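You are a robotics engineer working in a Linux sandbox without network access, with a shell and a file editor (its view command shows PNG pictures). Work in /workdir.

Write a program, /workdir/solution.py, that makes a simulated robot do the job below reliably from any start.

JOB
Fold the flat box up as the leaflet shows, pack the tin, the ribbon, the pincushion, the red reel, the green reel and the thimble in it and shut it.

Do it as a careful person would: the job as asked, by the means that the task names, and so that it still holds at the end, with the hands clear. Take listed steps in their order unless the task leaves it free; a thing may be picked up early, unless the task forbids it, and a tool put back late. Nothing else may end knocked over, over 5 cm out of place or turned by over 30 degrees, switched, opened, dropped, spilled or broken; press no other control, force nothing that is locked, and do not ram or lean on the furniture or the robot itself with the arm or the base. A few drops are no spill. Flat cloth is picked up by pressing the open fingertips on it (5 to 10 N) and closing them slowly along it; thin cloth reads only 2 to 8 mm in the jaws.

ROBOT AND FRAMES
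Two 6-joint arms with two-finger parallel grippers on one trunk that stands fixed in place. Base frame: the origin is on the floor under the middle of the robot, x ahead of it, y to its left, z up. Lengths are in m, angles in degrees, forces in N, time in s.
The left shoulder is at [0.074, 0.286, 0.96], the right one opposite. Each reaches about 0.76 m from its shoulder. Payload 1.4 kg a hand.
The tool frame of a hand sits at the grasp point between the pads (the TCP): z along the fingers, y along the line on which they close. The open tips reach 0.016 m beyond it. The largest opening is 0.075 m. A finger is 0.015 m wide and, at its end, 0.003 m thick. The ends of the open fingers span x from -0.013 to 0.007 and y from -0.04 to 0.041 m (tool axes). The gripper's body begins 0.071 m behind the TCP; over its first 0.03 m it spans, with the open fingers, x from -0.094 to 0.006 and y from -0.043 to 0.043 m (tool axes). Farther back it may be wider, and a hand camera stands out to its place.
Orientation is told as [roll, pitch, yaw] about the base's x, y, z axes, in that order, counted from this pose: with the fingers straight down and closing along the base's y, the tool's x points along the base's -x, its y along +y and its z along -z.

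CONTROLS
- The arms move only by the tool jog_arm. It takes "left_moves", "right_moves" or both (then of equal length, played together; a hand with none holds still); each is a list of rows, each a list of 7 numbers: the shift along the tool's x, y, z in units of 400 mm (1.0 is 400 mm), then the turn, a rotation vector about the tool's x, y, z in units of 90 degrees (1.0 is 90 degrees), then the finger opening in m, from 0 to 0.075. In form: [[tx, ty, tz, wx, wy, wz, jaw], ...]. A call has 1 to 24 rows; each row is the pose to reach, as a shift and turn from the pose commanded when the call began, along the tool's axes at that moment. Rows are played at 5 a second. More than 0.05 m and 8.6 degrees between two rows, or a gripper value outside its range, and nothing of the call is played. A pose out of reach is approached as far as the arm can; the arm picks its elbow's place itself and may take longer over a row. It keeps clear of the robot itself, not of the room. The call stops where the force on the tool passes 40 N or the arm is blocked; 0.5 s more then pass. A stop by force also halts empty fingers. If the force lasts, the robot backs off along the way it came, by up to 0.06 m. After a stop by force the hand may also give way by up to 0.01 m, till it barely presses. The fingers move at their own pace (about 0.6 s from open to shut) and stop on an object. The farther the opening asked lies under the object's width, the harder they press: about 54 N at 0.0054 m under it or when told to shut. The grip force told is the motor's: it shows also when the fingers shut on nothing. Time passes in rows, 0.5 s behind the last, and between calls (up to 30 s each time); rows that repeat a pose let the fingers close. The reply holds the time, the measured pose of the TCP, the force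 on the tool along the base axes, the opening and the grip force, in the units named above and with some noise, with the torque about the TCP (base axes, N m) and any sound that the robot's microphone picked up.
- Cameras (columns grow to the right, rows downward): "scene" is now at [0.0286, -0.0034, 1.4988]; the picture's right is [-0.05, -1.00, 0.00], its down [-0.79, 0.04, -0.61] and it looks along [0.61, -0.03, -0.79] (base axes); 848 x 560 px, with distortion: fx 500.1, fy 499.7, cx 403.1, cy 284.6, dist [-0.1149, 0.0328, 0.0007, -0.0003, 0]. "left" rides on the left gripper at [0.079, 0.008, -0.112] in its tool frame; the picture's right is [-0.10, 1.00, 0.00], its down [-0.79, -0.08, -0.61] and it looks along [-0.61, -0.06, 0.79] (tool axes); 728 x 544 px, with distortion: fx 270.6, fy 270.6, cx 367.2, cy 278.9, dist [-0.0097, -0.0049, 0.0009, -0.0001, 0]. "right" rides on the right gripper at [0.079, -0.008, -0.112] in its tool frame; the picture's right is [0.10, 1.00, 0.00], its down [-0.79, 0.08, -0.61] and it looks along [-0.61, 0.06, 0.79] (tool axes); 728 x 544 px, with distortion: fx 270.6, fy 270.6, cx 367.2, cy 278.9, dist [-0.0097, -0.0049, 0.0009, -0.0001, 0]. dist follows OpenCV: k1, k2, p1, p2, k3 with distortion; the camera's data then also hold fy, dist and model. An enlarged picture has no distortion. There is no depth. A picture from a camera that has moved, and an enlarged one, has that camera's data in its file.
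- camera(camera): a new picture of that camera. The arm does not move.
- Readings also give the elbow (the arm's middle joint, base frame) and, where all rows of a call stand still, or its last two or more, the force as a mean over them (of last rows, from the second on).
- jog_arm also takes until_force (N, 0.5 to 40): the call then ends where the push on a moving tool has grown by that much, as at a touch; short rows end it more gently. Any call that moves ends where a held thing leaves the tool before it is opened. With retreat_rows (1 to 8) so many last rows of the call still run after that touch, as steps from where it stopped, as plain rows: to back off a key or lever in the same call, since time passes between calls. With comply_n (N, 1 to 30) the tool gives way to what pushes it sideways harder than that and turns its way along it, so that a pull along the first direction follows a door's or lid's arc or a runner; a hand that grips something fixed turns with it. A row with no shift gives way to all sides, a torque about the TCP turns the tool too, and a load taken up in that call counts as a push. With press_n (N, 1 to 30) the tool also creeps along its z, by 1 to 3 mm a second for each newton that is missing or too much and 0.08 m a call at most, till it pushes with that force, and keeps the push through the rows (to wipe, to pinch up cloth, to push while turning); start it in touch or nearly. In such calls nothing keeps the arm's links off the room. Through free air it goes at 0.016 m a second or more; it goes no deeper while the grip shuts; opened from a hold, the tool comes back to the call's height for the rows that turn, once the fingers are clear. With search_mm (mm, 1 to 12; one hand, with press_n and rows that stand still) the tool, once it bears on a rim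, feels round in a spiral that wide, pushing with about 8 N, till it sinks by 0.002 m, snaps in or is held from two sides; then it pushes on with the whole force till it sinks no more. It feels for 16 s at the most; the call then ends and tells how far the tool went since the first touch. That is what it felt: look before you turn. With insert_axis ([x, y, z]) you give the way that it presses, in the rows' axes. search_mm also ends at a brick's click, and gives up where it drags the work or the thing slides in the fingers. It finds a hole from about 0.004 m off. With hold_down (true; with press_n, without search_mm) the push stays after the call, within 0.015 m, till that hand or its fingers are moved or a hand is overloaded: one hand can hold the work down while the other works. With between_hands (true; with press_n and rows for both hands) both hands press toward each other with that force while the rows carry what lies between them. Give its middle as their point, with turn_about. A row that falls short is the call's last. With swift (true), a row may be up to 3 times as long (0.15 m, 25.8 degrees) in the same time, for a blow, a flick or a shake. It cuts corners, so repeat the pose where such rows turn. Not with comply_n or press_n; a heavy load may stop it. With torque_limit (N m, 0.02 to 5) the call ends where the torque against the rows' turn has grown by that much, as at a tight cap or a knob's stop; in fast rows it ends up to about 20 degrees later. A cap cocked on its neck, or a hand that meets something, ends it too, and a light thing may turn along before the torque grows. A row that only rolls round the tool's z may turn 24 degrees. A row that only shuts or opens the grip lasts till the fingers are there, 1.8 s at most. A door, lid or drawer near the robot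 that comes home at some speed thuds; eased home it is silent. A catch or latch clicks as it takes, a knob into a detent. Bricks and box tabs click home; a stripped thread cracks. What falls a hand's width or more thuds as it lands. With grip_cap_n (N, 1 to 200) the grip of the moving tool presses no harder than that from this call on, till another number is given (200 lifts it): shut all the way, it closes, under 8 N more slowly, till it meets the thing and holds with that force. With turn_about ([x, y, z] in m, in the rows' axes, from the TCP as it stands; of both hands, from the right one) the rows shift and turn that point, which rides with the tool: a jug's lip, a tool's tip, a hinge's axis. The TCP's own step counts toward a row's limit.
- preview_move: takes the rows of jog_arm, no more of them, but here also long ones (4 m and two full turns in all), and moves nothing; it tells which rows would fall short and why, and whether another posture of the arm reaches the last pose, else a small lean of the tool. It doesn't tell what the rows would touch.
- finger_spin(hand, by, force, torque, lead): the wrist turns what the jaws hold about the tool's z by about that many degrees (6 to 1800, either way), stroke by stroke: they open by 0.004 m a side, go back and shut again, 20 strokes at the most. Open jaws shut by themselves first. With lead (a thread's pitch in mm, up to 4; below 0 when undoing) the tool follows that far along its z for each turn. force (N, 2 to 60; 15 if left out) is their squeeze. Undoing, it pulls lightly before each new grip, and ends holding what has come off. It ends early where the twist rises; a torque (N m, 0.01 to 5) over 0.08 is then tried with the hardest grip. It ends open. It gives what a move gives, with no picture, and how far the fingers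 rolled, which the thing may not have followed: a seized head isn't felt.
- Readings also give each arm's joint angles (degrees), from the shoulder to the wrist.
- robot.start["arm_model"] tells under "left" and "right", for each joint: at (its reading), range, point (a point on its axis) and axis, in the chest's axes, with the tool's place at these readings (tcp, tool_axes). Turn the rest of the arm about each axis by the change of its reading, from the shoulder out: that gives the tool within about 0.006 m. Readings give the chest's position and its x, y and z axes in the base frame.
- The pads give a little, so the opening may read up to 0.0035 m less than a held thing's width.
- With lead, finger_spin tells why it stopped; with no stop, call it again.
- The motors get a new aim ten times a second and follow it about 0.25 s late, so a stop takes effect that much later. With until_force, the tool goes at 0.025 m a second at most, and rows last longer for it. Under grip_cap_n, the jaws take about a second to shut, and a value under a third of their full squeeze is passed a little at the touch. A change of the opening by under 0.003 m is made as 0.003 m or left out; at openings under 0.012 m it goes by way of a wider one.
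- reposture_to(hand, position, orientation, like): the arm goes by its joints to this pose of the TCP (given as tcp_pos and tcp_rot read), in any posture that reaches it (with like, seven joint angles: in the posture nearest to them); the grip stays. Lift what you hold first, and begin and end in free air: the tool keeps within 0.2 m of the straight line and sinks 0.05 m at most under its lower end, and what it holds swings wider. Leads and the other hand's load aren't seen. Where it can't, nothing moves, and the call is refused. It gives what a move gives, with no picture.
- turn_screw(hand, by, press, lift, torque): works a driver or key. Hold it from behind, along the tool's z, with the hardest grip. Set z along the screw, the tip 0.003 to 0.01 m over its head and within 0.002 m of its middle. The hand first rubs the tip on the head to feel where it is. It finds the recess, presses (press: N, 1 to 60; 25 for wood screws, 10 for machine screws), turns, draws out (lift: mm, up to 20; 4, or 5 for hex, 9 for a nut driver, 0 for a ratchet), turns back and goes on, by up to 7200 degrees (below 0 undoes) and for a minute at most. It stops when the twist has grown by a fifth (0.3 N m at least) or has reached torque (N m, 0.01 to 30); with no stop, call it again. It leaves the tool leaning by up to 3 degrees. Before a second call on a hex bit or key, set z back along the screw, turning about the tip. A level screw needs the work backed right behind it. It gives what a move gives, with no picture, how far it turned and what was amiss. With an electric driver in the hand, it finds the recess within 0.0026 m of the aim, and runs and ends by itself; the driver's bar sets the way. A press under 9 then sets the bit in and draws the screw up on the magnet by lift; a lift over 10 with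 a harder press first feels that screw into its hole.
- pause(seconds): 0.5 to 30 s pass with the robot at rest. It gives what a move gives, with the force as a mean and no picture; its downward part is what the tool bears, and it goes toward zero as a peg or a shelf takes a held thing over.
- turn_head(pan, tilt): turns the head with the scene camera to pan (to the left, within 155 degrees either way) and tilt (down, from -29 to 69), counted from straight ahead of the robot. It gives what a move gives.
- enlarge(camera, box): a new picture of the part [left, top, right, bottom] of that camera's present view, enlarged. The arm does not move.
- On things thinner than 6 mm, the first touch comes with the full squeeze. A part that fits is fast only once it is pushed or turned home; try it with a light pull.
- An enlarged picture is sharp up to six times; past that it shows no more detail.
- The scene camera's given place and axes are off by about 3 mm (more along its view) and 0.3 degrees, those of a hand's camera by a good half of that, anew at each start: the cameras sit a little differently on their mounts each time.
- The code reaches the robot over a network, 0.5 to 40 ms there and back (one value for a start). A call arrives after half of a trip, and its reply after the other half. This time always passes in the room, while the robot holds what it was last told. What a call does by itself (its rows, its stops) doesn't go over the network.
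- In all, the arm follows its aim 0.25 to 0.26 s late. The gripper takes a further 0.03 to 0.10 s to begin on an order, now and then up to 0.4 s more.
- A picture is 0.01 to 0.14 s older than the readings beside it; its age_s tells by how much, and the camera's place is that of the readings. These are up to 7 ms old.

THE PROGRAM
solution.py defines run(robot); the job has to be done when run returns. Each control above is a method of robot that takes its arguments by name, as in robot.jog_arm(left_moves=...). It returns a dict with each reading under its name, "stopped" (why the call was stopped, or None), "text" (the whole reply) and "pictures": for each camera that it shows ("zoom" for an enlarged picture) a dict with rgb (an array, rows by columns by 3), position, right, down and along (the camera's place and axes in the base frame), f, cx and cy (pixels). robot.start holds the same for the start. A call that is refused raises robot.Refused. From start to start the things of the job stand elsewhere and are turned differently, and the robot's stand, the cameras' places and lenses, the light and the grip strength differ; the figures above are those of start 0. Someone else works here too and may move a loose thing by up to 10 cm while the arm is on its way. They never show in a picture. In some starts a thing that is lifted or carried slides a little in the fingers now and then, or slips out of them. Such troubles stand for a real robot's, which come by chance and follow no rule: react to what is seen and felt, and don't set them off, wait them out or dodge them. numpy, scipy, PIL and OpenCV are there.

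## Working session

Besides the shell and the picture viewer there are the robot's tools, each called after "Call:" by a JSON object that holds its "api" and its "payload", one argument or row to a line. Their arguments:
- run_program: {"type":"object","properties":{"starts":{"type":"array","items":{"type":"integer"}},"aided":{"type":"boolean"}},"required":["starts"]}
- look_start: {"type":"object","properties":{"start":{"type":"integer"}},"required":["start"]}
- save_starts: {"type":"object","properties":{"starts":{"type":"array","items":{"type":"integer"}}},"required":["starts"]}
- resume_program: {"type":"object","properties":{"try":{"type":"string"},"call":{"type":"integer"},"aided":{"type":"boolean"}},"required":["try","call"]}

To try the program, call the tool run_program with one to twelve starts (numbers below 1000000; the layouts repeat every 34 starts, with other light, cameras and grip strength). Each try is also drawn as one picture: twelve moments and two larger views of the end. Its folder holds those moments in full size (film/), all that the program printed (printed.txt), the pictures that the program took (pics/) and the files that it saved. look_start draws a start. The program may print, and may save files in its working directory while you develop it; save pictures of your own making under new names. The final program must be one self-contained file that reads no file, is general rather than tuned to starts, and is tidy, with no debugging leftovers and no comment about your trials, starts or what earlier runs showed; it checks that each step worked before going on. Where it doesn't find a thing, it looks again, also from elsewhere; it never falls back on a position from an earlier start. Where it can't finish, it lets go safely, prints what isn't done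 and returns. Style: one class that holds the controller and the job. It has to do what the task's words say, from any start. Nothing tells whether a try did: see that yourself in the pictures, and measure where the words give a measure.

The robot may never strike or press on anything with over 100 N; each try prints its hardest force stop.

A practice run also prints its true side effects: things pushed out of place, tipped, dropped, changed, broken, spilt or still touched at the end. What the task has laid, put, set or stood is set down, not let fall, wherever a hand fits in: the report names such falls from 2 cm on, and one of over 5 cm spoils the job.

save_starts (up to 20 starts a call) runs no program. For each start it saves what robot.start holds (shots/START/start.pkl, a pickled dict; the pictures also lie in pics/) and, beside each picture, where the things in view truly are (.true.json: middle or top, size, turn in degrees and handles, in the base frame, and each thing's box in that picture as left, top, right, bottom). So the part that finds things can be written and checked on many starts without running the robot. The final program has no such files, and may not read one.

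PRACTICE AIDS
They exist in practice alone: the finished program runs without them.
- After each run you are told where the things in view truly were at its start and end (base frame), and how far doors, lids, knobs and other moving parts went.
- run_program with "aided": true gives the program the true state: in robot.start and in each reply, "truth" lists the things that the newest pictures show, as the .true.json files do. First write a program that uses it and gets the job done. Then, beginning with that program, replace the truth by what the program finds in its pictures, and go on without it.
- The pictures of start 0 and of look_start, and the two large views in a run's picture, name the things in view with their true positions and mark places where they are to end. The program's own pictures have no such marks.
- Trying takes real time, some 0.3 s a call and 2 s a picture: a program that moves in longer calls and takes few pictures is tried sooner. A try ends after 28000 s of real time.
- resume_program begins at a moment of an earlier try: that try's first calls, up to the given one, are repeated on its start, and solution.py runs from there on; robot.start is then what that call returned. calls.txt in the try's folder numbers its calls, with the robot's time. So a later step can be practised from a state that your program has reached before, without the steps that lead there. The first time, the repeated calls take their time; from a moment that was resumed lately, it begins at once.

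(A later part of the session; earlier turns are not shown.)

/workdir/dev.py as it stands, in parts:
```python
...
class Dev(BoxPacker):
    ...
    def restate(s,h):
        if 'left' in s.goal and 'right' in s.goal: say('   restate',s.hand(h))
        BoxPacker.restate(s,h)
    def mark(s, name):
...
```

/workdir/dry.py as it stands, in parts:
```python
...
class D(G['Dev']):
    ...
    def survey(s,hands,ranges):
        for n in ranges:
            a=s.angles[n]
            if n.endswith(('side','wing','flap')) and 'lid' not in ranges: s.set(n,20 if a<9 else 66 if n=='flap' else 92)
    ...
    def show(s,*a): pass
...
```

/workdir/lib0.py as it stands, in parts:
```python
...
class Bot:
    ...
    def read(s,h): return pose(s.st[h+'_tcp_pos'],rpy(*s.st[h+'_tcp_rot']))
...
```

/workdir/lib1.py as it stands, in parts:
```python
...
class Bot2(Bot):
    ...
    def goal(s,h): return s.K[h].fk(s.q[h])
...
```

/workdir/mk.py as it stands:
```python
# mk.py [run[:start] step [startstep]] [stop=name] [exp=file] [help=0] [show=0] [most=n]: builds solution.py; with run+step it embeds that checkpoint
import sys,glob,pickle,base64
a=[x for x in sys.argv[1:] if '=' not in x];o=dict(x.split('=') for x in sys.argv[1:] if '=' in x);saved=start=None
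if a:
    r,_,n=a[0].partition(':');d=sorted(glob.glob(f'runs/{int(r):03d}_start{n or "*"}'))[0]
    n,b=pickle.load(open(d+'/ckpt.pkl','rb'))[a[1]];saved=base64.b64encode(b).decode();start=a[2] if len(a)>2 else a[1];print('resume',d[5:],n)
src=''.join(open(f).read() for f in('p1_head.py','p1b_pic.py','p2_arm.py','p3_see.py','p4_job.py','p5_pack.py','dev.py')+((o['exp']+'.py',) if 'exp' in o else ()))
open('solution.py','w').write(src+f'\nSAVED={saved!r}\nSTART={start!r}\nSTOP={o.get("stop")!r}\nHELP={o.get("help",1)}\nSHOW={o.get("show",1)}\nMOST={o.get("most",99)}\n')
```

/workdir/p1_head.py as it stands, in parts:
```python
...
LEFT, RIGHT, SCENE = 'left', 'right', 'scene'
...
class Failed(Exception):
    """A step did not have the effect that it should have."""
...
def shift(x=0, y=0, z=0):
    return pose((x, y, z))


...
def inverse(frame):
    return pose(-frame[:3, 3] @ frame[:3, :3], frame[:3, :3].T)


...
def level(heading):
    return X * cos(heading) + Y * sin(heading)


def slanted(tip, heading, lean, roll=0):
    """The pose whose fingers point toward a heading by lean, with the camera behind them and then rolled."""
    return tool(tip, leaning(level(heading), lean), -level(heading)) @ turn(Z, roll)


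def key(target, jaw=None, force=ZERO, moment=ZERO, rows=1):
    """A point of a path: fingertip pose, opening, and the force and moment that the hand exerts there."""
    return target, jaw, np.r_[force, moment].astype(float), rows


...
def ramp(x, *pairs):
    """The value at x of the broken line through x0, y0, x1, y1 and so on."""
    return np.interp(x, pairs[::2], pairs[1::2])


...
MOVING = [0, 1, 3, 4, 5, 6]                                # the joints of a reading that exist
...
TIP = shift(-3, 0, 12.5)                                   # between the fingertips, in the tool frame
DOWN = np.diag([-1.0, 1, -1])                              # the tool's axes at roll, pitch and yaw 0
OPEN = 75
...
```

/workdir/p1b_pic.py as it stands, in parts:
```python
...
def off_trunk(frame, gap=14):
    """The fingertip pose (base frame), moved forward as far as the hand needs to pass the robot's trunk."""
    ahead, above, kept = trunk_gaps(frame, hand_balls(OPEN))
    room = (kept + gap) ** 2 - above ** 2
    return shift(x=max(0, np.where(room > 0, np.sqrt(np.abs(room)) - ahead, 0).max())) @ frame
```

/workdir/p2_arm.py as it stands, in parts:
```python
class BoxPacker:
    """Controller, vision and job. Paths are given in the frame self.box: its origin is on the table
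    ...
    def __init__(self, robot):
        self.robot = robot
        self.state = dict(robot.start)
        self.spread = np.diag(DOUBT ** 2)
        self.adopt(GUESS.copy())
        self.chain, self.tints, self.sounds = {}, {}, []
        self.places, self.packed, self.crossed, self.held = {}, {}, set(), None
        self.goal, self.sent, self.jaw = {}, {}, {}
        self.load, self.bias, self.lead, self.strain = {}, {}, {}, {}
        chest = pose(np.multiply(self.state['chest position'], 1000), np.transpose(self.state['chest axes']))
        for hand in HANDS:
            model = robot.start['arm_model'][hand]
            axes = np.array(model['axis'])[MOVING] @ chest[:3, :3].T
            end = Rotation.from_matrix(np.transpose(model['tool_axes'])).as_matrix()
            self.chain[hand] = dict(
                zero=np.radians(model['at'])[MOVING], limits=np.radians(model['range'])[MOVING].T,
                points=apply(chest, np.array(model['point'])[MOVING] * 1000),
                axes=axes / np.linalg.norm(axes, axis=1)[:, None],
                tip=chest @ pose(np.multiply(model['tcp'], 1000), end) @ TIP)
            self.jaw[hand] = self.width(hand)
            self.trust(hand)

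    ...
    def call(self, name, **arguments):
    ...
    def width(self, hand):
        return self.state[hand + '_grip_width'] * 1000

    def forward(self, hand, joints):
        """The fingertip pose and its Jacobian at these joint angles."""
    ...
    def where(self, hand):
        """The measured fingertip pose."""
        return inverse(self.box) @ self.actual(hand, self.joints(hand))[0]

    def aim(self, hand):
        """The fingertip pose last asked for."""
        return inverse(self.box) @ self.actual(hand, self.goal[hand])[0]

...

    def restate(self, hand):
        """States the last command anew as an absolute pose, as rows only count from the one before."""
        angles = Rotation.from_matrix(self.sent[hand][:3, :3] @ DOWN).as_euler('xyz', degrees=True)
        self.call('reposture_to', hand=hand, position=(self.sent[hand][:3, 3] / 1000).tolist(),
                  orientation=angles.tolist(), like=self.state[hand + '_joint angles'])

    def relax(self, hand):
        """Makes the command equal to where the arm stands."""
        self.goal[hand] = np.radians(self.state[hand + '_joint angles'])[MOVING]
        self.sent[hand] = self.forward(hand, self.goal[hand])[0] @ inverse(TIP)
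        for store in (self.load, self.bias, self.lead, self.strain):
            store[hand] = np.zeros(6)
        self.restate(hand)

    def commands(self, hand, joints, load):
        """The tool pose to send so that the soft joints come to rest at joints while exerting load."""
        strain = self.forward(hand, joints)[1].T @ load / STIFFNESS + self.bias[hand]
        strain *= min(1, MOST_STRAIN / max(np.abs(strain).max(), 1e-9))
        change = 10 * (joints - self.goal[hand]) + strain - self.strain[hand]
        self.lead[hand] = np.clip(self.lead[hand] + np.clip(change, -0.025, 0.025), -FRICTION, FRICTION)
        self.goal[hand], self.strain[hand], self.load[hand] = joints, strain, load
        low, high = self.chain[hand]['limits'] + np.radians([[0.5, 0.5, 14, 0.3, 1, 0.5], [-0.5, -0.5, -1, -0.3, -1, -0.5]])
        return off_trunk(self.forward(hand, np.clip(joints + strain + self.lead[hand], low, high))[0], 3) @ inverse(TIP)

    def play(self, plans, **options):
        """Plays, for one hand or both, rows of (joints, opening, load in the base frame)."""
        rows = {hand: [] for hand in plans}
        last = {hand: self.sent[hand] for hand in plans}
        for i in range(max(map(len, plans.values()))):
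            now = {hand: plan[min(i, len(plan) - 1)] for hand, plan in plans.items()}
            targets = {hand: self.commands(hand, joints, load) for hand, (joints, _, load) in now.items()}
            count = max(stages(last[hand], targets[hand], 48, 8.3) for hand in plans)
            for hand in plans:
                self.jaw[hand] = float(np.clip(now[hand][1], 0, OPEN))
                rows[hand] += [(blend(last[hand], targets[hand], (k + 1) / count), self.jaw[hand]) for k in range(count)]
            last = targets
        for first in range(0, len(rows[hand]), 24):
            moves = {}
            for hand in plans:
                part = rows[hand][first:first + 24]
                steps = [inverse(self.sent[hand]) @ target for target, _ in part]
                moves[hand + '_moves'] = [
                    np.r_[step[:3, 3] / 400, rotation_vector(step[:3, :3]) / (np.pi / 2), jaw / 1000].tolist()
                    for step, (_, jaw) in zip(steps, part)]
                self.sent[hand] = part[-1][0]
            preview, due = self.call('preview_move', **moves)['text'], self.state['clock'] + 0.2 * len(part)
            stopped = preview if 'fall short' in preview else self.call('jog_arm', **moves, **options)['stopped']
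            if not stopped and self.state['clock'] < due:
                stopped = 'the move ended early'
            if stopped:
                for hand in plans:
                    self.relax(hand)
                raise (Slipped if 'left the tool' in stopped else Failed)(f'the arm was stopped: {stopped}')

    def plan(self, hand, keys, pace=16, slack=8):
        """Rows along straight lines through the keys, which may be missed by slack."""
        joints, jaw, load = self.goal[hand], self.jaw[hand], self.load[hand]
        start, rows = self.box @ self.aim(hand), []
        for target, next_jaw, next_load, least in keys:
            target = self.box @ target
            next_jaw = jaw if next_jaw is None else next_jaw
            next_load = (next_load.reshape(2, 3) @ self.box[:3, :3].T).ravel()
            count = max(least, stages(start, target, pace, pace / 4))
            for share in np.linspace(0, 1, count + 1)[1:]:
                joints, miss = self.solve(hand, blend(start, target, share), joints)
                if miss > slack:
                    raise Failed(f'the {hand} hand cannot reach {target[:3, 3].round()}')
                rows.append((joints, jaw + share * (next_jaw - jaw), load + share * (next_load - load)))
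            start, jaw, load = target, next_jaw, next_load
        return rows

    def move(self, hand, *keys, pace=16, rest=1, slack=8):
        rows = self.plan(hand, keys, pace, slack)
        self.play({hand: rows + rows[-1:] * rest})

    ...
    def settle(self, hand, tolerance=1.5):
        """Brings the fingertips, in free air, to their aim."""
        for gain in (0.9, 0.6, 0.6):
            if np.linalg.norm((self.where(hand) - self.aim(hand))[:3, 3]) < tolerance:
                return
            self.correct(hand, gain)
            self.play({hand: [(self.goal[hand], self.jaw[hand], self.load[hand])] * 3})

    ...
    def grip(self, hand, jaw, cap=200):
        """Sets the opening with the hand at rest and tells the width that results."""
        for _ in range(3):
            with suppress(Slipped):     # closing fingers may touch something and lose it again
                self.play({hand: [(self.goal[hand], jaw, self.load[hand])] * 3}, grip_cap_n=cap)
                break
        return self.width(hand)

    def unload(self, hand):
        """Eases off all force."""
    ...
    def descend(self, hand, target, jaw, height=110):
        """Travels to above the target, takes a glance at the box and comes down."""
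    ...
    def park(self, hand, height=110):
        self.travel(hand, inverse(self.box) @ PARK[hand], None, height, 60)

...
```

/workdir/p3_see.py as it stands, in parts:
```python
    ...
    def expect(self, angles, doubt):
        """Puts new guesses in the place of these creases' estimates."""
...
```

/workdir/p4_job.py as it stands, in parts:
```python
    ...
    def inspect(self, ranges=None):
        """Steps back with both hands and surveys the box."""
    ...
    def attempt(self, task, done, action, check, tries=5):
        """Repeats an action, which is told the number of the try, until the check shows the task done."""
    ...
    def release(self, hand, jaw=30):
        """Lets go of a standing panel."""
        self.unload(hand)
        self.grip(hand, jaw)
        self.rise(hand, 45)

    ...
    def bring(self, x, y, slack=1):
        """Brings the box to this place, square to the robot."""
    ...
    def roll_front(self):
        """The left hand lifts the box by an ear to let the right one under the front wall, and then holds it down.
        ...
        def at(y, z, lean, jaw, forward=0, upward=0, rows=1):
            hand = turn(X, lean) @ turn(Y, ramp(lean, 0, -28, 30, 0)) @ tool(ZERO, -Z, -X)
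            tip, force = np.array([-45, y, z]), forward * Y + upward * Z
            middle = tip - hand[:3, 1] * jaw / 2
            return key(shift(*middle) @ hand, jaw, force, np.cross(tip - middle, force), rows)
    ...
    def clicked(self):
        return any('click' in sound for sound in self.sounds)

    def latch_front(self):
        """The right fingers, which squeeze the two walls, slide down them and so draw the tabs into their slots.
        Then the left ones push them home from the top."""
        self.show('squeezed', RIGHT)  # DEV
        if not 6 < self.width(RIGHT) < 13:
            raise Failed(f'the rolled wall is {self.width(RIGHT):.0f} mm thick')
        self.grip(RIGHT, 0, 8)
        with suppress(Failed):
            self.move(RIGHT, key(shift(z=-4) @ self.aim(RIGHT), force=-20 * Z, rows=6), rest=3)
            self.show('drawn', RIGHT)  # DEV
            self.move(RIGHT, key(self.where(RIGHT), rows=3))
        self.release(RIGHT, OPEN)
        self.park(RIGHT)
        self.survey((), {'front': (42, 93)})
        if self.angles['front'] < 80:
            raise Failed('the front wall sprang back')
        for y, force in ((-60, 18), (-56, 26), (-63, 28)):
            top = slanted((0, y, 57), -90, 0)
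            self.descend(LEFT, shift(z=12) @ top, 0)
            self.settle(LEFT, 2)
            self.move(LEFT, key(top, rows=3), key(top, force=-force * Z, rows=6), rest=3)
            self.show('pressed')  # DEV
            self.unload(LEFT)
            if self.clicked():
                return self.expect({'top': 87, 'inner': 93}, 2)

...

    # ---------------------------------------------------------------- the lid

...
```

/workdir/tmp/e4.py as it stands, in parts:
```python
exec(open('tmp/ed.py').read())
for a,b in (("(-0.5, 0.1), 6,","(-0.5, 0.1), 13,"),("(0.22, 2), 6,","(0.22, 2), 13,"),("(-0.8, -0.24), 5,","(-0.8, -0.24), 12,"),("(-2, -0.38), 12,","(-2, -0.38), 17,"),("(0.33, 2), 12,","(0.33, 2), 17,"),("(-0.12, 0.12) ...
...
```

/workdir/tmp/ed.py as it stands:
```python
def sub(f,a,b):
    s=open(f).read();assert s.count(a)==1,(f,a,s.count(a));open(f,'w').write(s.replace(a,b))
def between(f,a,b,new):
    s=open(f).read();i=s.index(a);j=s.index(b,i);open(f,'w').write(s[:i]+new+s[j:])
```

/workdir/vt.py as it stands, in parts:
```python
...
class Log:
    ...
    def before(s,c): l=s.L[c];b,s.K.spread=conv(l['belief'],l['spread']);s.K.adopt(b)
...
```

```bash
cd /workdir && cat > tmp/e1.py <<'EOF'
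exec(open('tmp/ed.py').read())
sub('p2_arm.py','''        self.goal, self.sent, self.jaw = {}, {}, {}
''','''        self.goal, self.sent, self.jaw, self.trunk_gap = {}, {}, {}, 3
''')
between('p2_arm.py','    def restate(self, hand):','    def commands(','''    def restate(self, hand):
        """States the last command anew as an absolute pose, as rows only count from the one before.
        Tells whether the robot took it."""
        angles = Rotation.from_matrix(self.sent[hand][:3, :3] @ DOWN).as_euler('xyz', degrees=True)
        return 'clock' in self.call('reposture_to', hand=hand, position=(self.sent[hand][:3, 3] / 1000).tolist(),
                                    orientation=angles.tolist(), like=self.state[hand + '_joint angles'])

    def relax(self, hand, standing=None):
        """Makes the command equal to where the arm stands; if that is refused, the standing command remains."""
        self.goal[hand] = np.radians(self.state[hand + '_joint angles'])[MOVING]
        self.sent[hand] = self.forward(hand, self.goal[hand])[0] @ inverse(TIP)
        for store in (self.load, self.bias, self.lead, self.strain):
            store[hand] = np.zeros(6)
        if not self.restate(hand) and standing is not None:
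            self.sent[hand] = standing

''')
sub('p2_arm.py','''        return off_trunk(self.forward(hand, np.clip(joints + strain + self.lead[hand], low, high))[0], 3) @ inverse(TIP)
''','''        frame = self.forward(hand, np.clip(joints + strain + self.lead[hand], low, high))[0]
        return off_trunk(frame, self.trunk_gap) @ inverse(TIP)
''')
sub('p2_arm.py','''            moves = {}
''','''            moves, standing = {}, dict(self.sent)
''')
between('p2_arm.py',"            preview, due = self.call('preview_move'",'    def plan(','''            preview, due = self.call('preview_move', **moves)['text'], self.state['clock'] + 0.2 * len(part)
            if 'fall short' in preview:
                self.trunk_gap = min(13, self.trunk_gap + 5 * ("robot's body" in preview))
                for hand in plans:
                    self.relax(hand, standing[hand])
                raise Failed(preview)
            stopped = self.call('jog_arm', **moves, **options)['stopped']
            if stopped or self.state['clock'] < due:
                for hand in plans:
                    self.relax(hand)
                raise (Slipped if 'left the tool' in str(stopped) else Failed)(stopped or 'the move ended early')

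''')
sub('dev.py','''        BoxPacker.restate(s,h)''','''        return BoxPacker.restate(s,h)''')
sub('p4_job.py','''            tip, force = np.array([-45, y, z]), forward * Y + upward * Z
''','''            tip, force = np.array([ramp(lean, 0, -39, 30, -45), y, z]), forward * Y + upward * Z
''')
between('p4_job.py','    def latch_front(self):','    # ---------------------------------------------------------------- the lid','''    def draw_tabs(self):
        """The right fingers, which squeeze the two walls, slide down them and so draw the tabs into their slots."""
        self.show('squeezed', RIGHT)  # DEV
        if not 6 < self.width(RIGHT) < 13:
            raise Failed(f'the rolled wall is {self.width(RIGHT):.0f} mm thick')
        self.grip(RIGHT, 0, 8)
        with suppress(Failed):
            self.move(RIGHT, key(shift(z=-4) @ self.aim(RIGHT), force=X - 20 * Z, rows=6), rest=3)
            self.show('drawn', RIGHT)  # DEV
            self.move(RIGHT, key(shift(x=8) @ self.where(RIGHT), rows=3))
        self.release(RIGHT, OPEN)

    def press_front(self):
        """The left fingers push the tabs home and the wall's top level."""
        self.park(RIGHT)
        self.survey((), {'front': (42, 93)})
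        if self.angles['front'] < 80:
            raise Failed('the front wall sprang back')
        for y, force in ((-60, 18), (-56, 26), (-63, 28)):
            top = slanted((0, y, 57), -90, 5)
            self.descend(LEFT, shift(z=12) @ top, 0)
            self.settle(LEFT, 2)
            self.move(LEFT, key(top, rows=3), key(top, force=-force * Z, rows=6), rest=3)
            self.show('pressed')  # DEV
            self.unload(LEFT)
            if self.clicked():
                return self.expect({'top': 87, 'inner': 93}, 2)
        raise Failed('the tabs did not click')

    def fold_front(self):
        def action(count):
            nonlocal latched
            self.bring(self.middle, self.tray_y)
            if self.angles['front'] <= 80:
                self.roll_front()
                self.draw_tabs()
            elif not self.clicked():
                self.descend(RIGHT, slanted((-25, -60, 22), 0, 38), 44, 85)
                self.grip(RIGHT, 0)
                self.draw_tabs()
            self.press_front()
            latched = True

        def check():
            self.inspect({'front': (0, 100)} if self.clicked() else {'front': (0, 100), 'top': (0, 100), 'inner': (0, 110)})
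        latched = False
        self.sounds.clear()
        self.attempt('folding the front wall', lambda: latched and self.angles['front'] > 80, action, check)

''')
EOF
python3 tmp/e1.py && python3 mk.py help=0 most=6 && python3 dry.py 19 edge=243 leaflet=660 -q; python3 dry.py 0 edge=333 leaflet=760 -q; grep -h -A2 '^# front' runs/076_*/dev.txt | head -0; for d in runs/076_*; do grep -B1 '^# front' $d/dev.txt | head -1 | cut -c1-60; done; grep -h -E '^ +[0-9]+ (late|let go|pressed r|in r)' runs/076_*/dev.txt | cut -c1-140 | head -16
```

```text
  ears   !! hands 17@370:succeeds<fold_ear
  shut   !! card -33@1000l:together<both
end done gr1 | 0 troubles, 1030 calls 39 s
  pack   !! low 0@908r:pick<stow
  shut   !! card -34@1016l:together<both
end done gr1 | 0 troubles, 1046 calls 39 s
  586 S (434,208,2.5) off(-1,-1,2 y-0.5) c [0, 0, 0]
  574 S (388,236,0.6) off(-0,2,2 y-0.6) c [0, 0, 0]
  591 S (379,229,2.3) off(-1,1,2 y-0.3) c [0, 0, 0]
  550 S (397,240,1.7) off(0,1,2 y-0.7) c [0, 0, 0]
  590 S (392,234,0.8) off(-0,0,2 y0.2) c [0, 0, 0]
  697 S (388,232,1.0) off(-2,0,2 y0.0) c [0, 0, 0]
  496 S (392,229,0.0) off(-1,1,2 y-0.0) c [0, 0, 0]
  677 S (387,232,2.1) off(-0,1,2 y-0.1) c [0, 0, 0]
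   1465 in r(10,-54,57.0) e(-0,4,3) w0.0 f(0,-1,2) fla=118 lid=70 bac=90 top=88 box(-1,-4,1 y-0 t0)
   1470 let go r(10,-108,101.6) e(0,-3,-3) w0.0 f(-0,1,-3) fla=92 lid=85 bac=87 top=88 box(-1,-6,1 y-0 t0)
   1481 pressed r(5,-53,51.2) e(-5,-5,-4) w0.0 f(-0,-2,10) fla=84 lid=95 bac=88 top=88 box(-1,-5,1 y-0 t0)
   1506 late r(-124,-453,158.0) e(-2,-1,-2) w74.4 f(0,-1,2) fla=84 top=88 box(-0,-0,1 y0 t0)
   1388 in r(9,-54,57.5) e(-1,4,3) w0.0 f(0,-2,2) fla=109 lid=81 bac=87 top=88 box(0,1,1 y-0 t0)
   1393 let go r(13,-107,100.9) e(3,-2,-4) w0.0 f(0,1,-3) fla=92 lid=86 ns=89 bac=87 top=88 box(-1,1,1 y-0 t0)
   1402 pressed r(5,-53,51.3) e(-5,-5,-4) w0.0 f(-1,-2,11) fla=85 lid=95 bac=88 top=88 box(-1,1,1 y-0 t0)
   1427 late r(-86,-506,158.1) e(-2,1,-2) w75.0 f(-0,0,0) lid=95 box(-0,1,1 y-0 t0)
   1380 in r(11,-55,58.7) e(1,3,4) w0.0 f(0,-1,1) fla=114 lid=76 bac=88 top=80 inn=99 box(0,-1,1 y-1 t0)
   1385 let go r(15,-107,105.2) e(5,-2,0) w0.0 f(-1,1,-2) fla=92 lid=86 nw=95 bac=87 top=80 box(0,-2,1 y-1 t0)
   1396 pressed r(5,-54,50.9) e(-5,-6,-4) w0.0 f(-1,-2,11) fla=85 lid=95 bac=88 top=80 inn=99 box(0,-2,1 y-1 t0)
   1421 late r(-86,-499,158.4) e(-3,2,-1) w75.0 f(-0,0,1) lid=95 nw=95 box(-0,1,1 y-0 t0)
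   1404 in r(9,-54,56.1) e(-1,4,2) w0.0 f(-0,-0,2) fla=109 lid=81 bac=87 top=85 box(0,0,1 y-0 t0)
   1409 let go r(11,-107,103.8) e(1,-2,-1) w0.0 f(-1,2,-1) fla=90 lid=89 bac=87 top=85 box(0,-2,1 y-1 t0)
   1420 pressed r(3,-53,51.4) e(-7,-5,-4) w0.0 f(-1,-1,12) fla=84 lid=95 bac=88 top=85 box(0,-2,1 y-1 t0)
   1445 late r(-85,-499,160.8) e(-3,2,0) w74.8 f(-1,0,1) box(1,1,1 y-1 t0)
```

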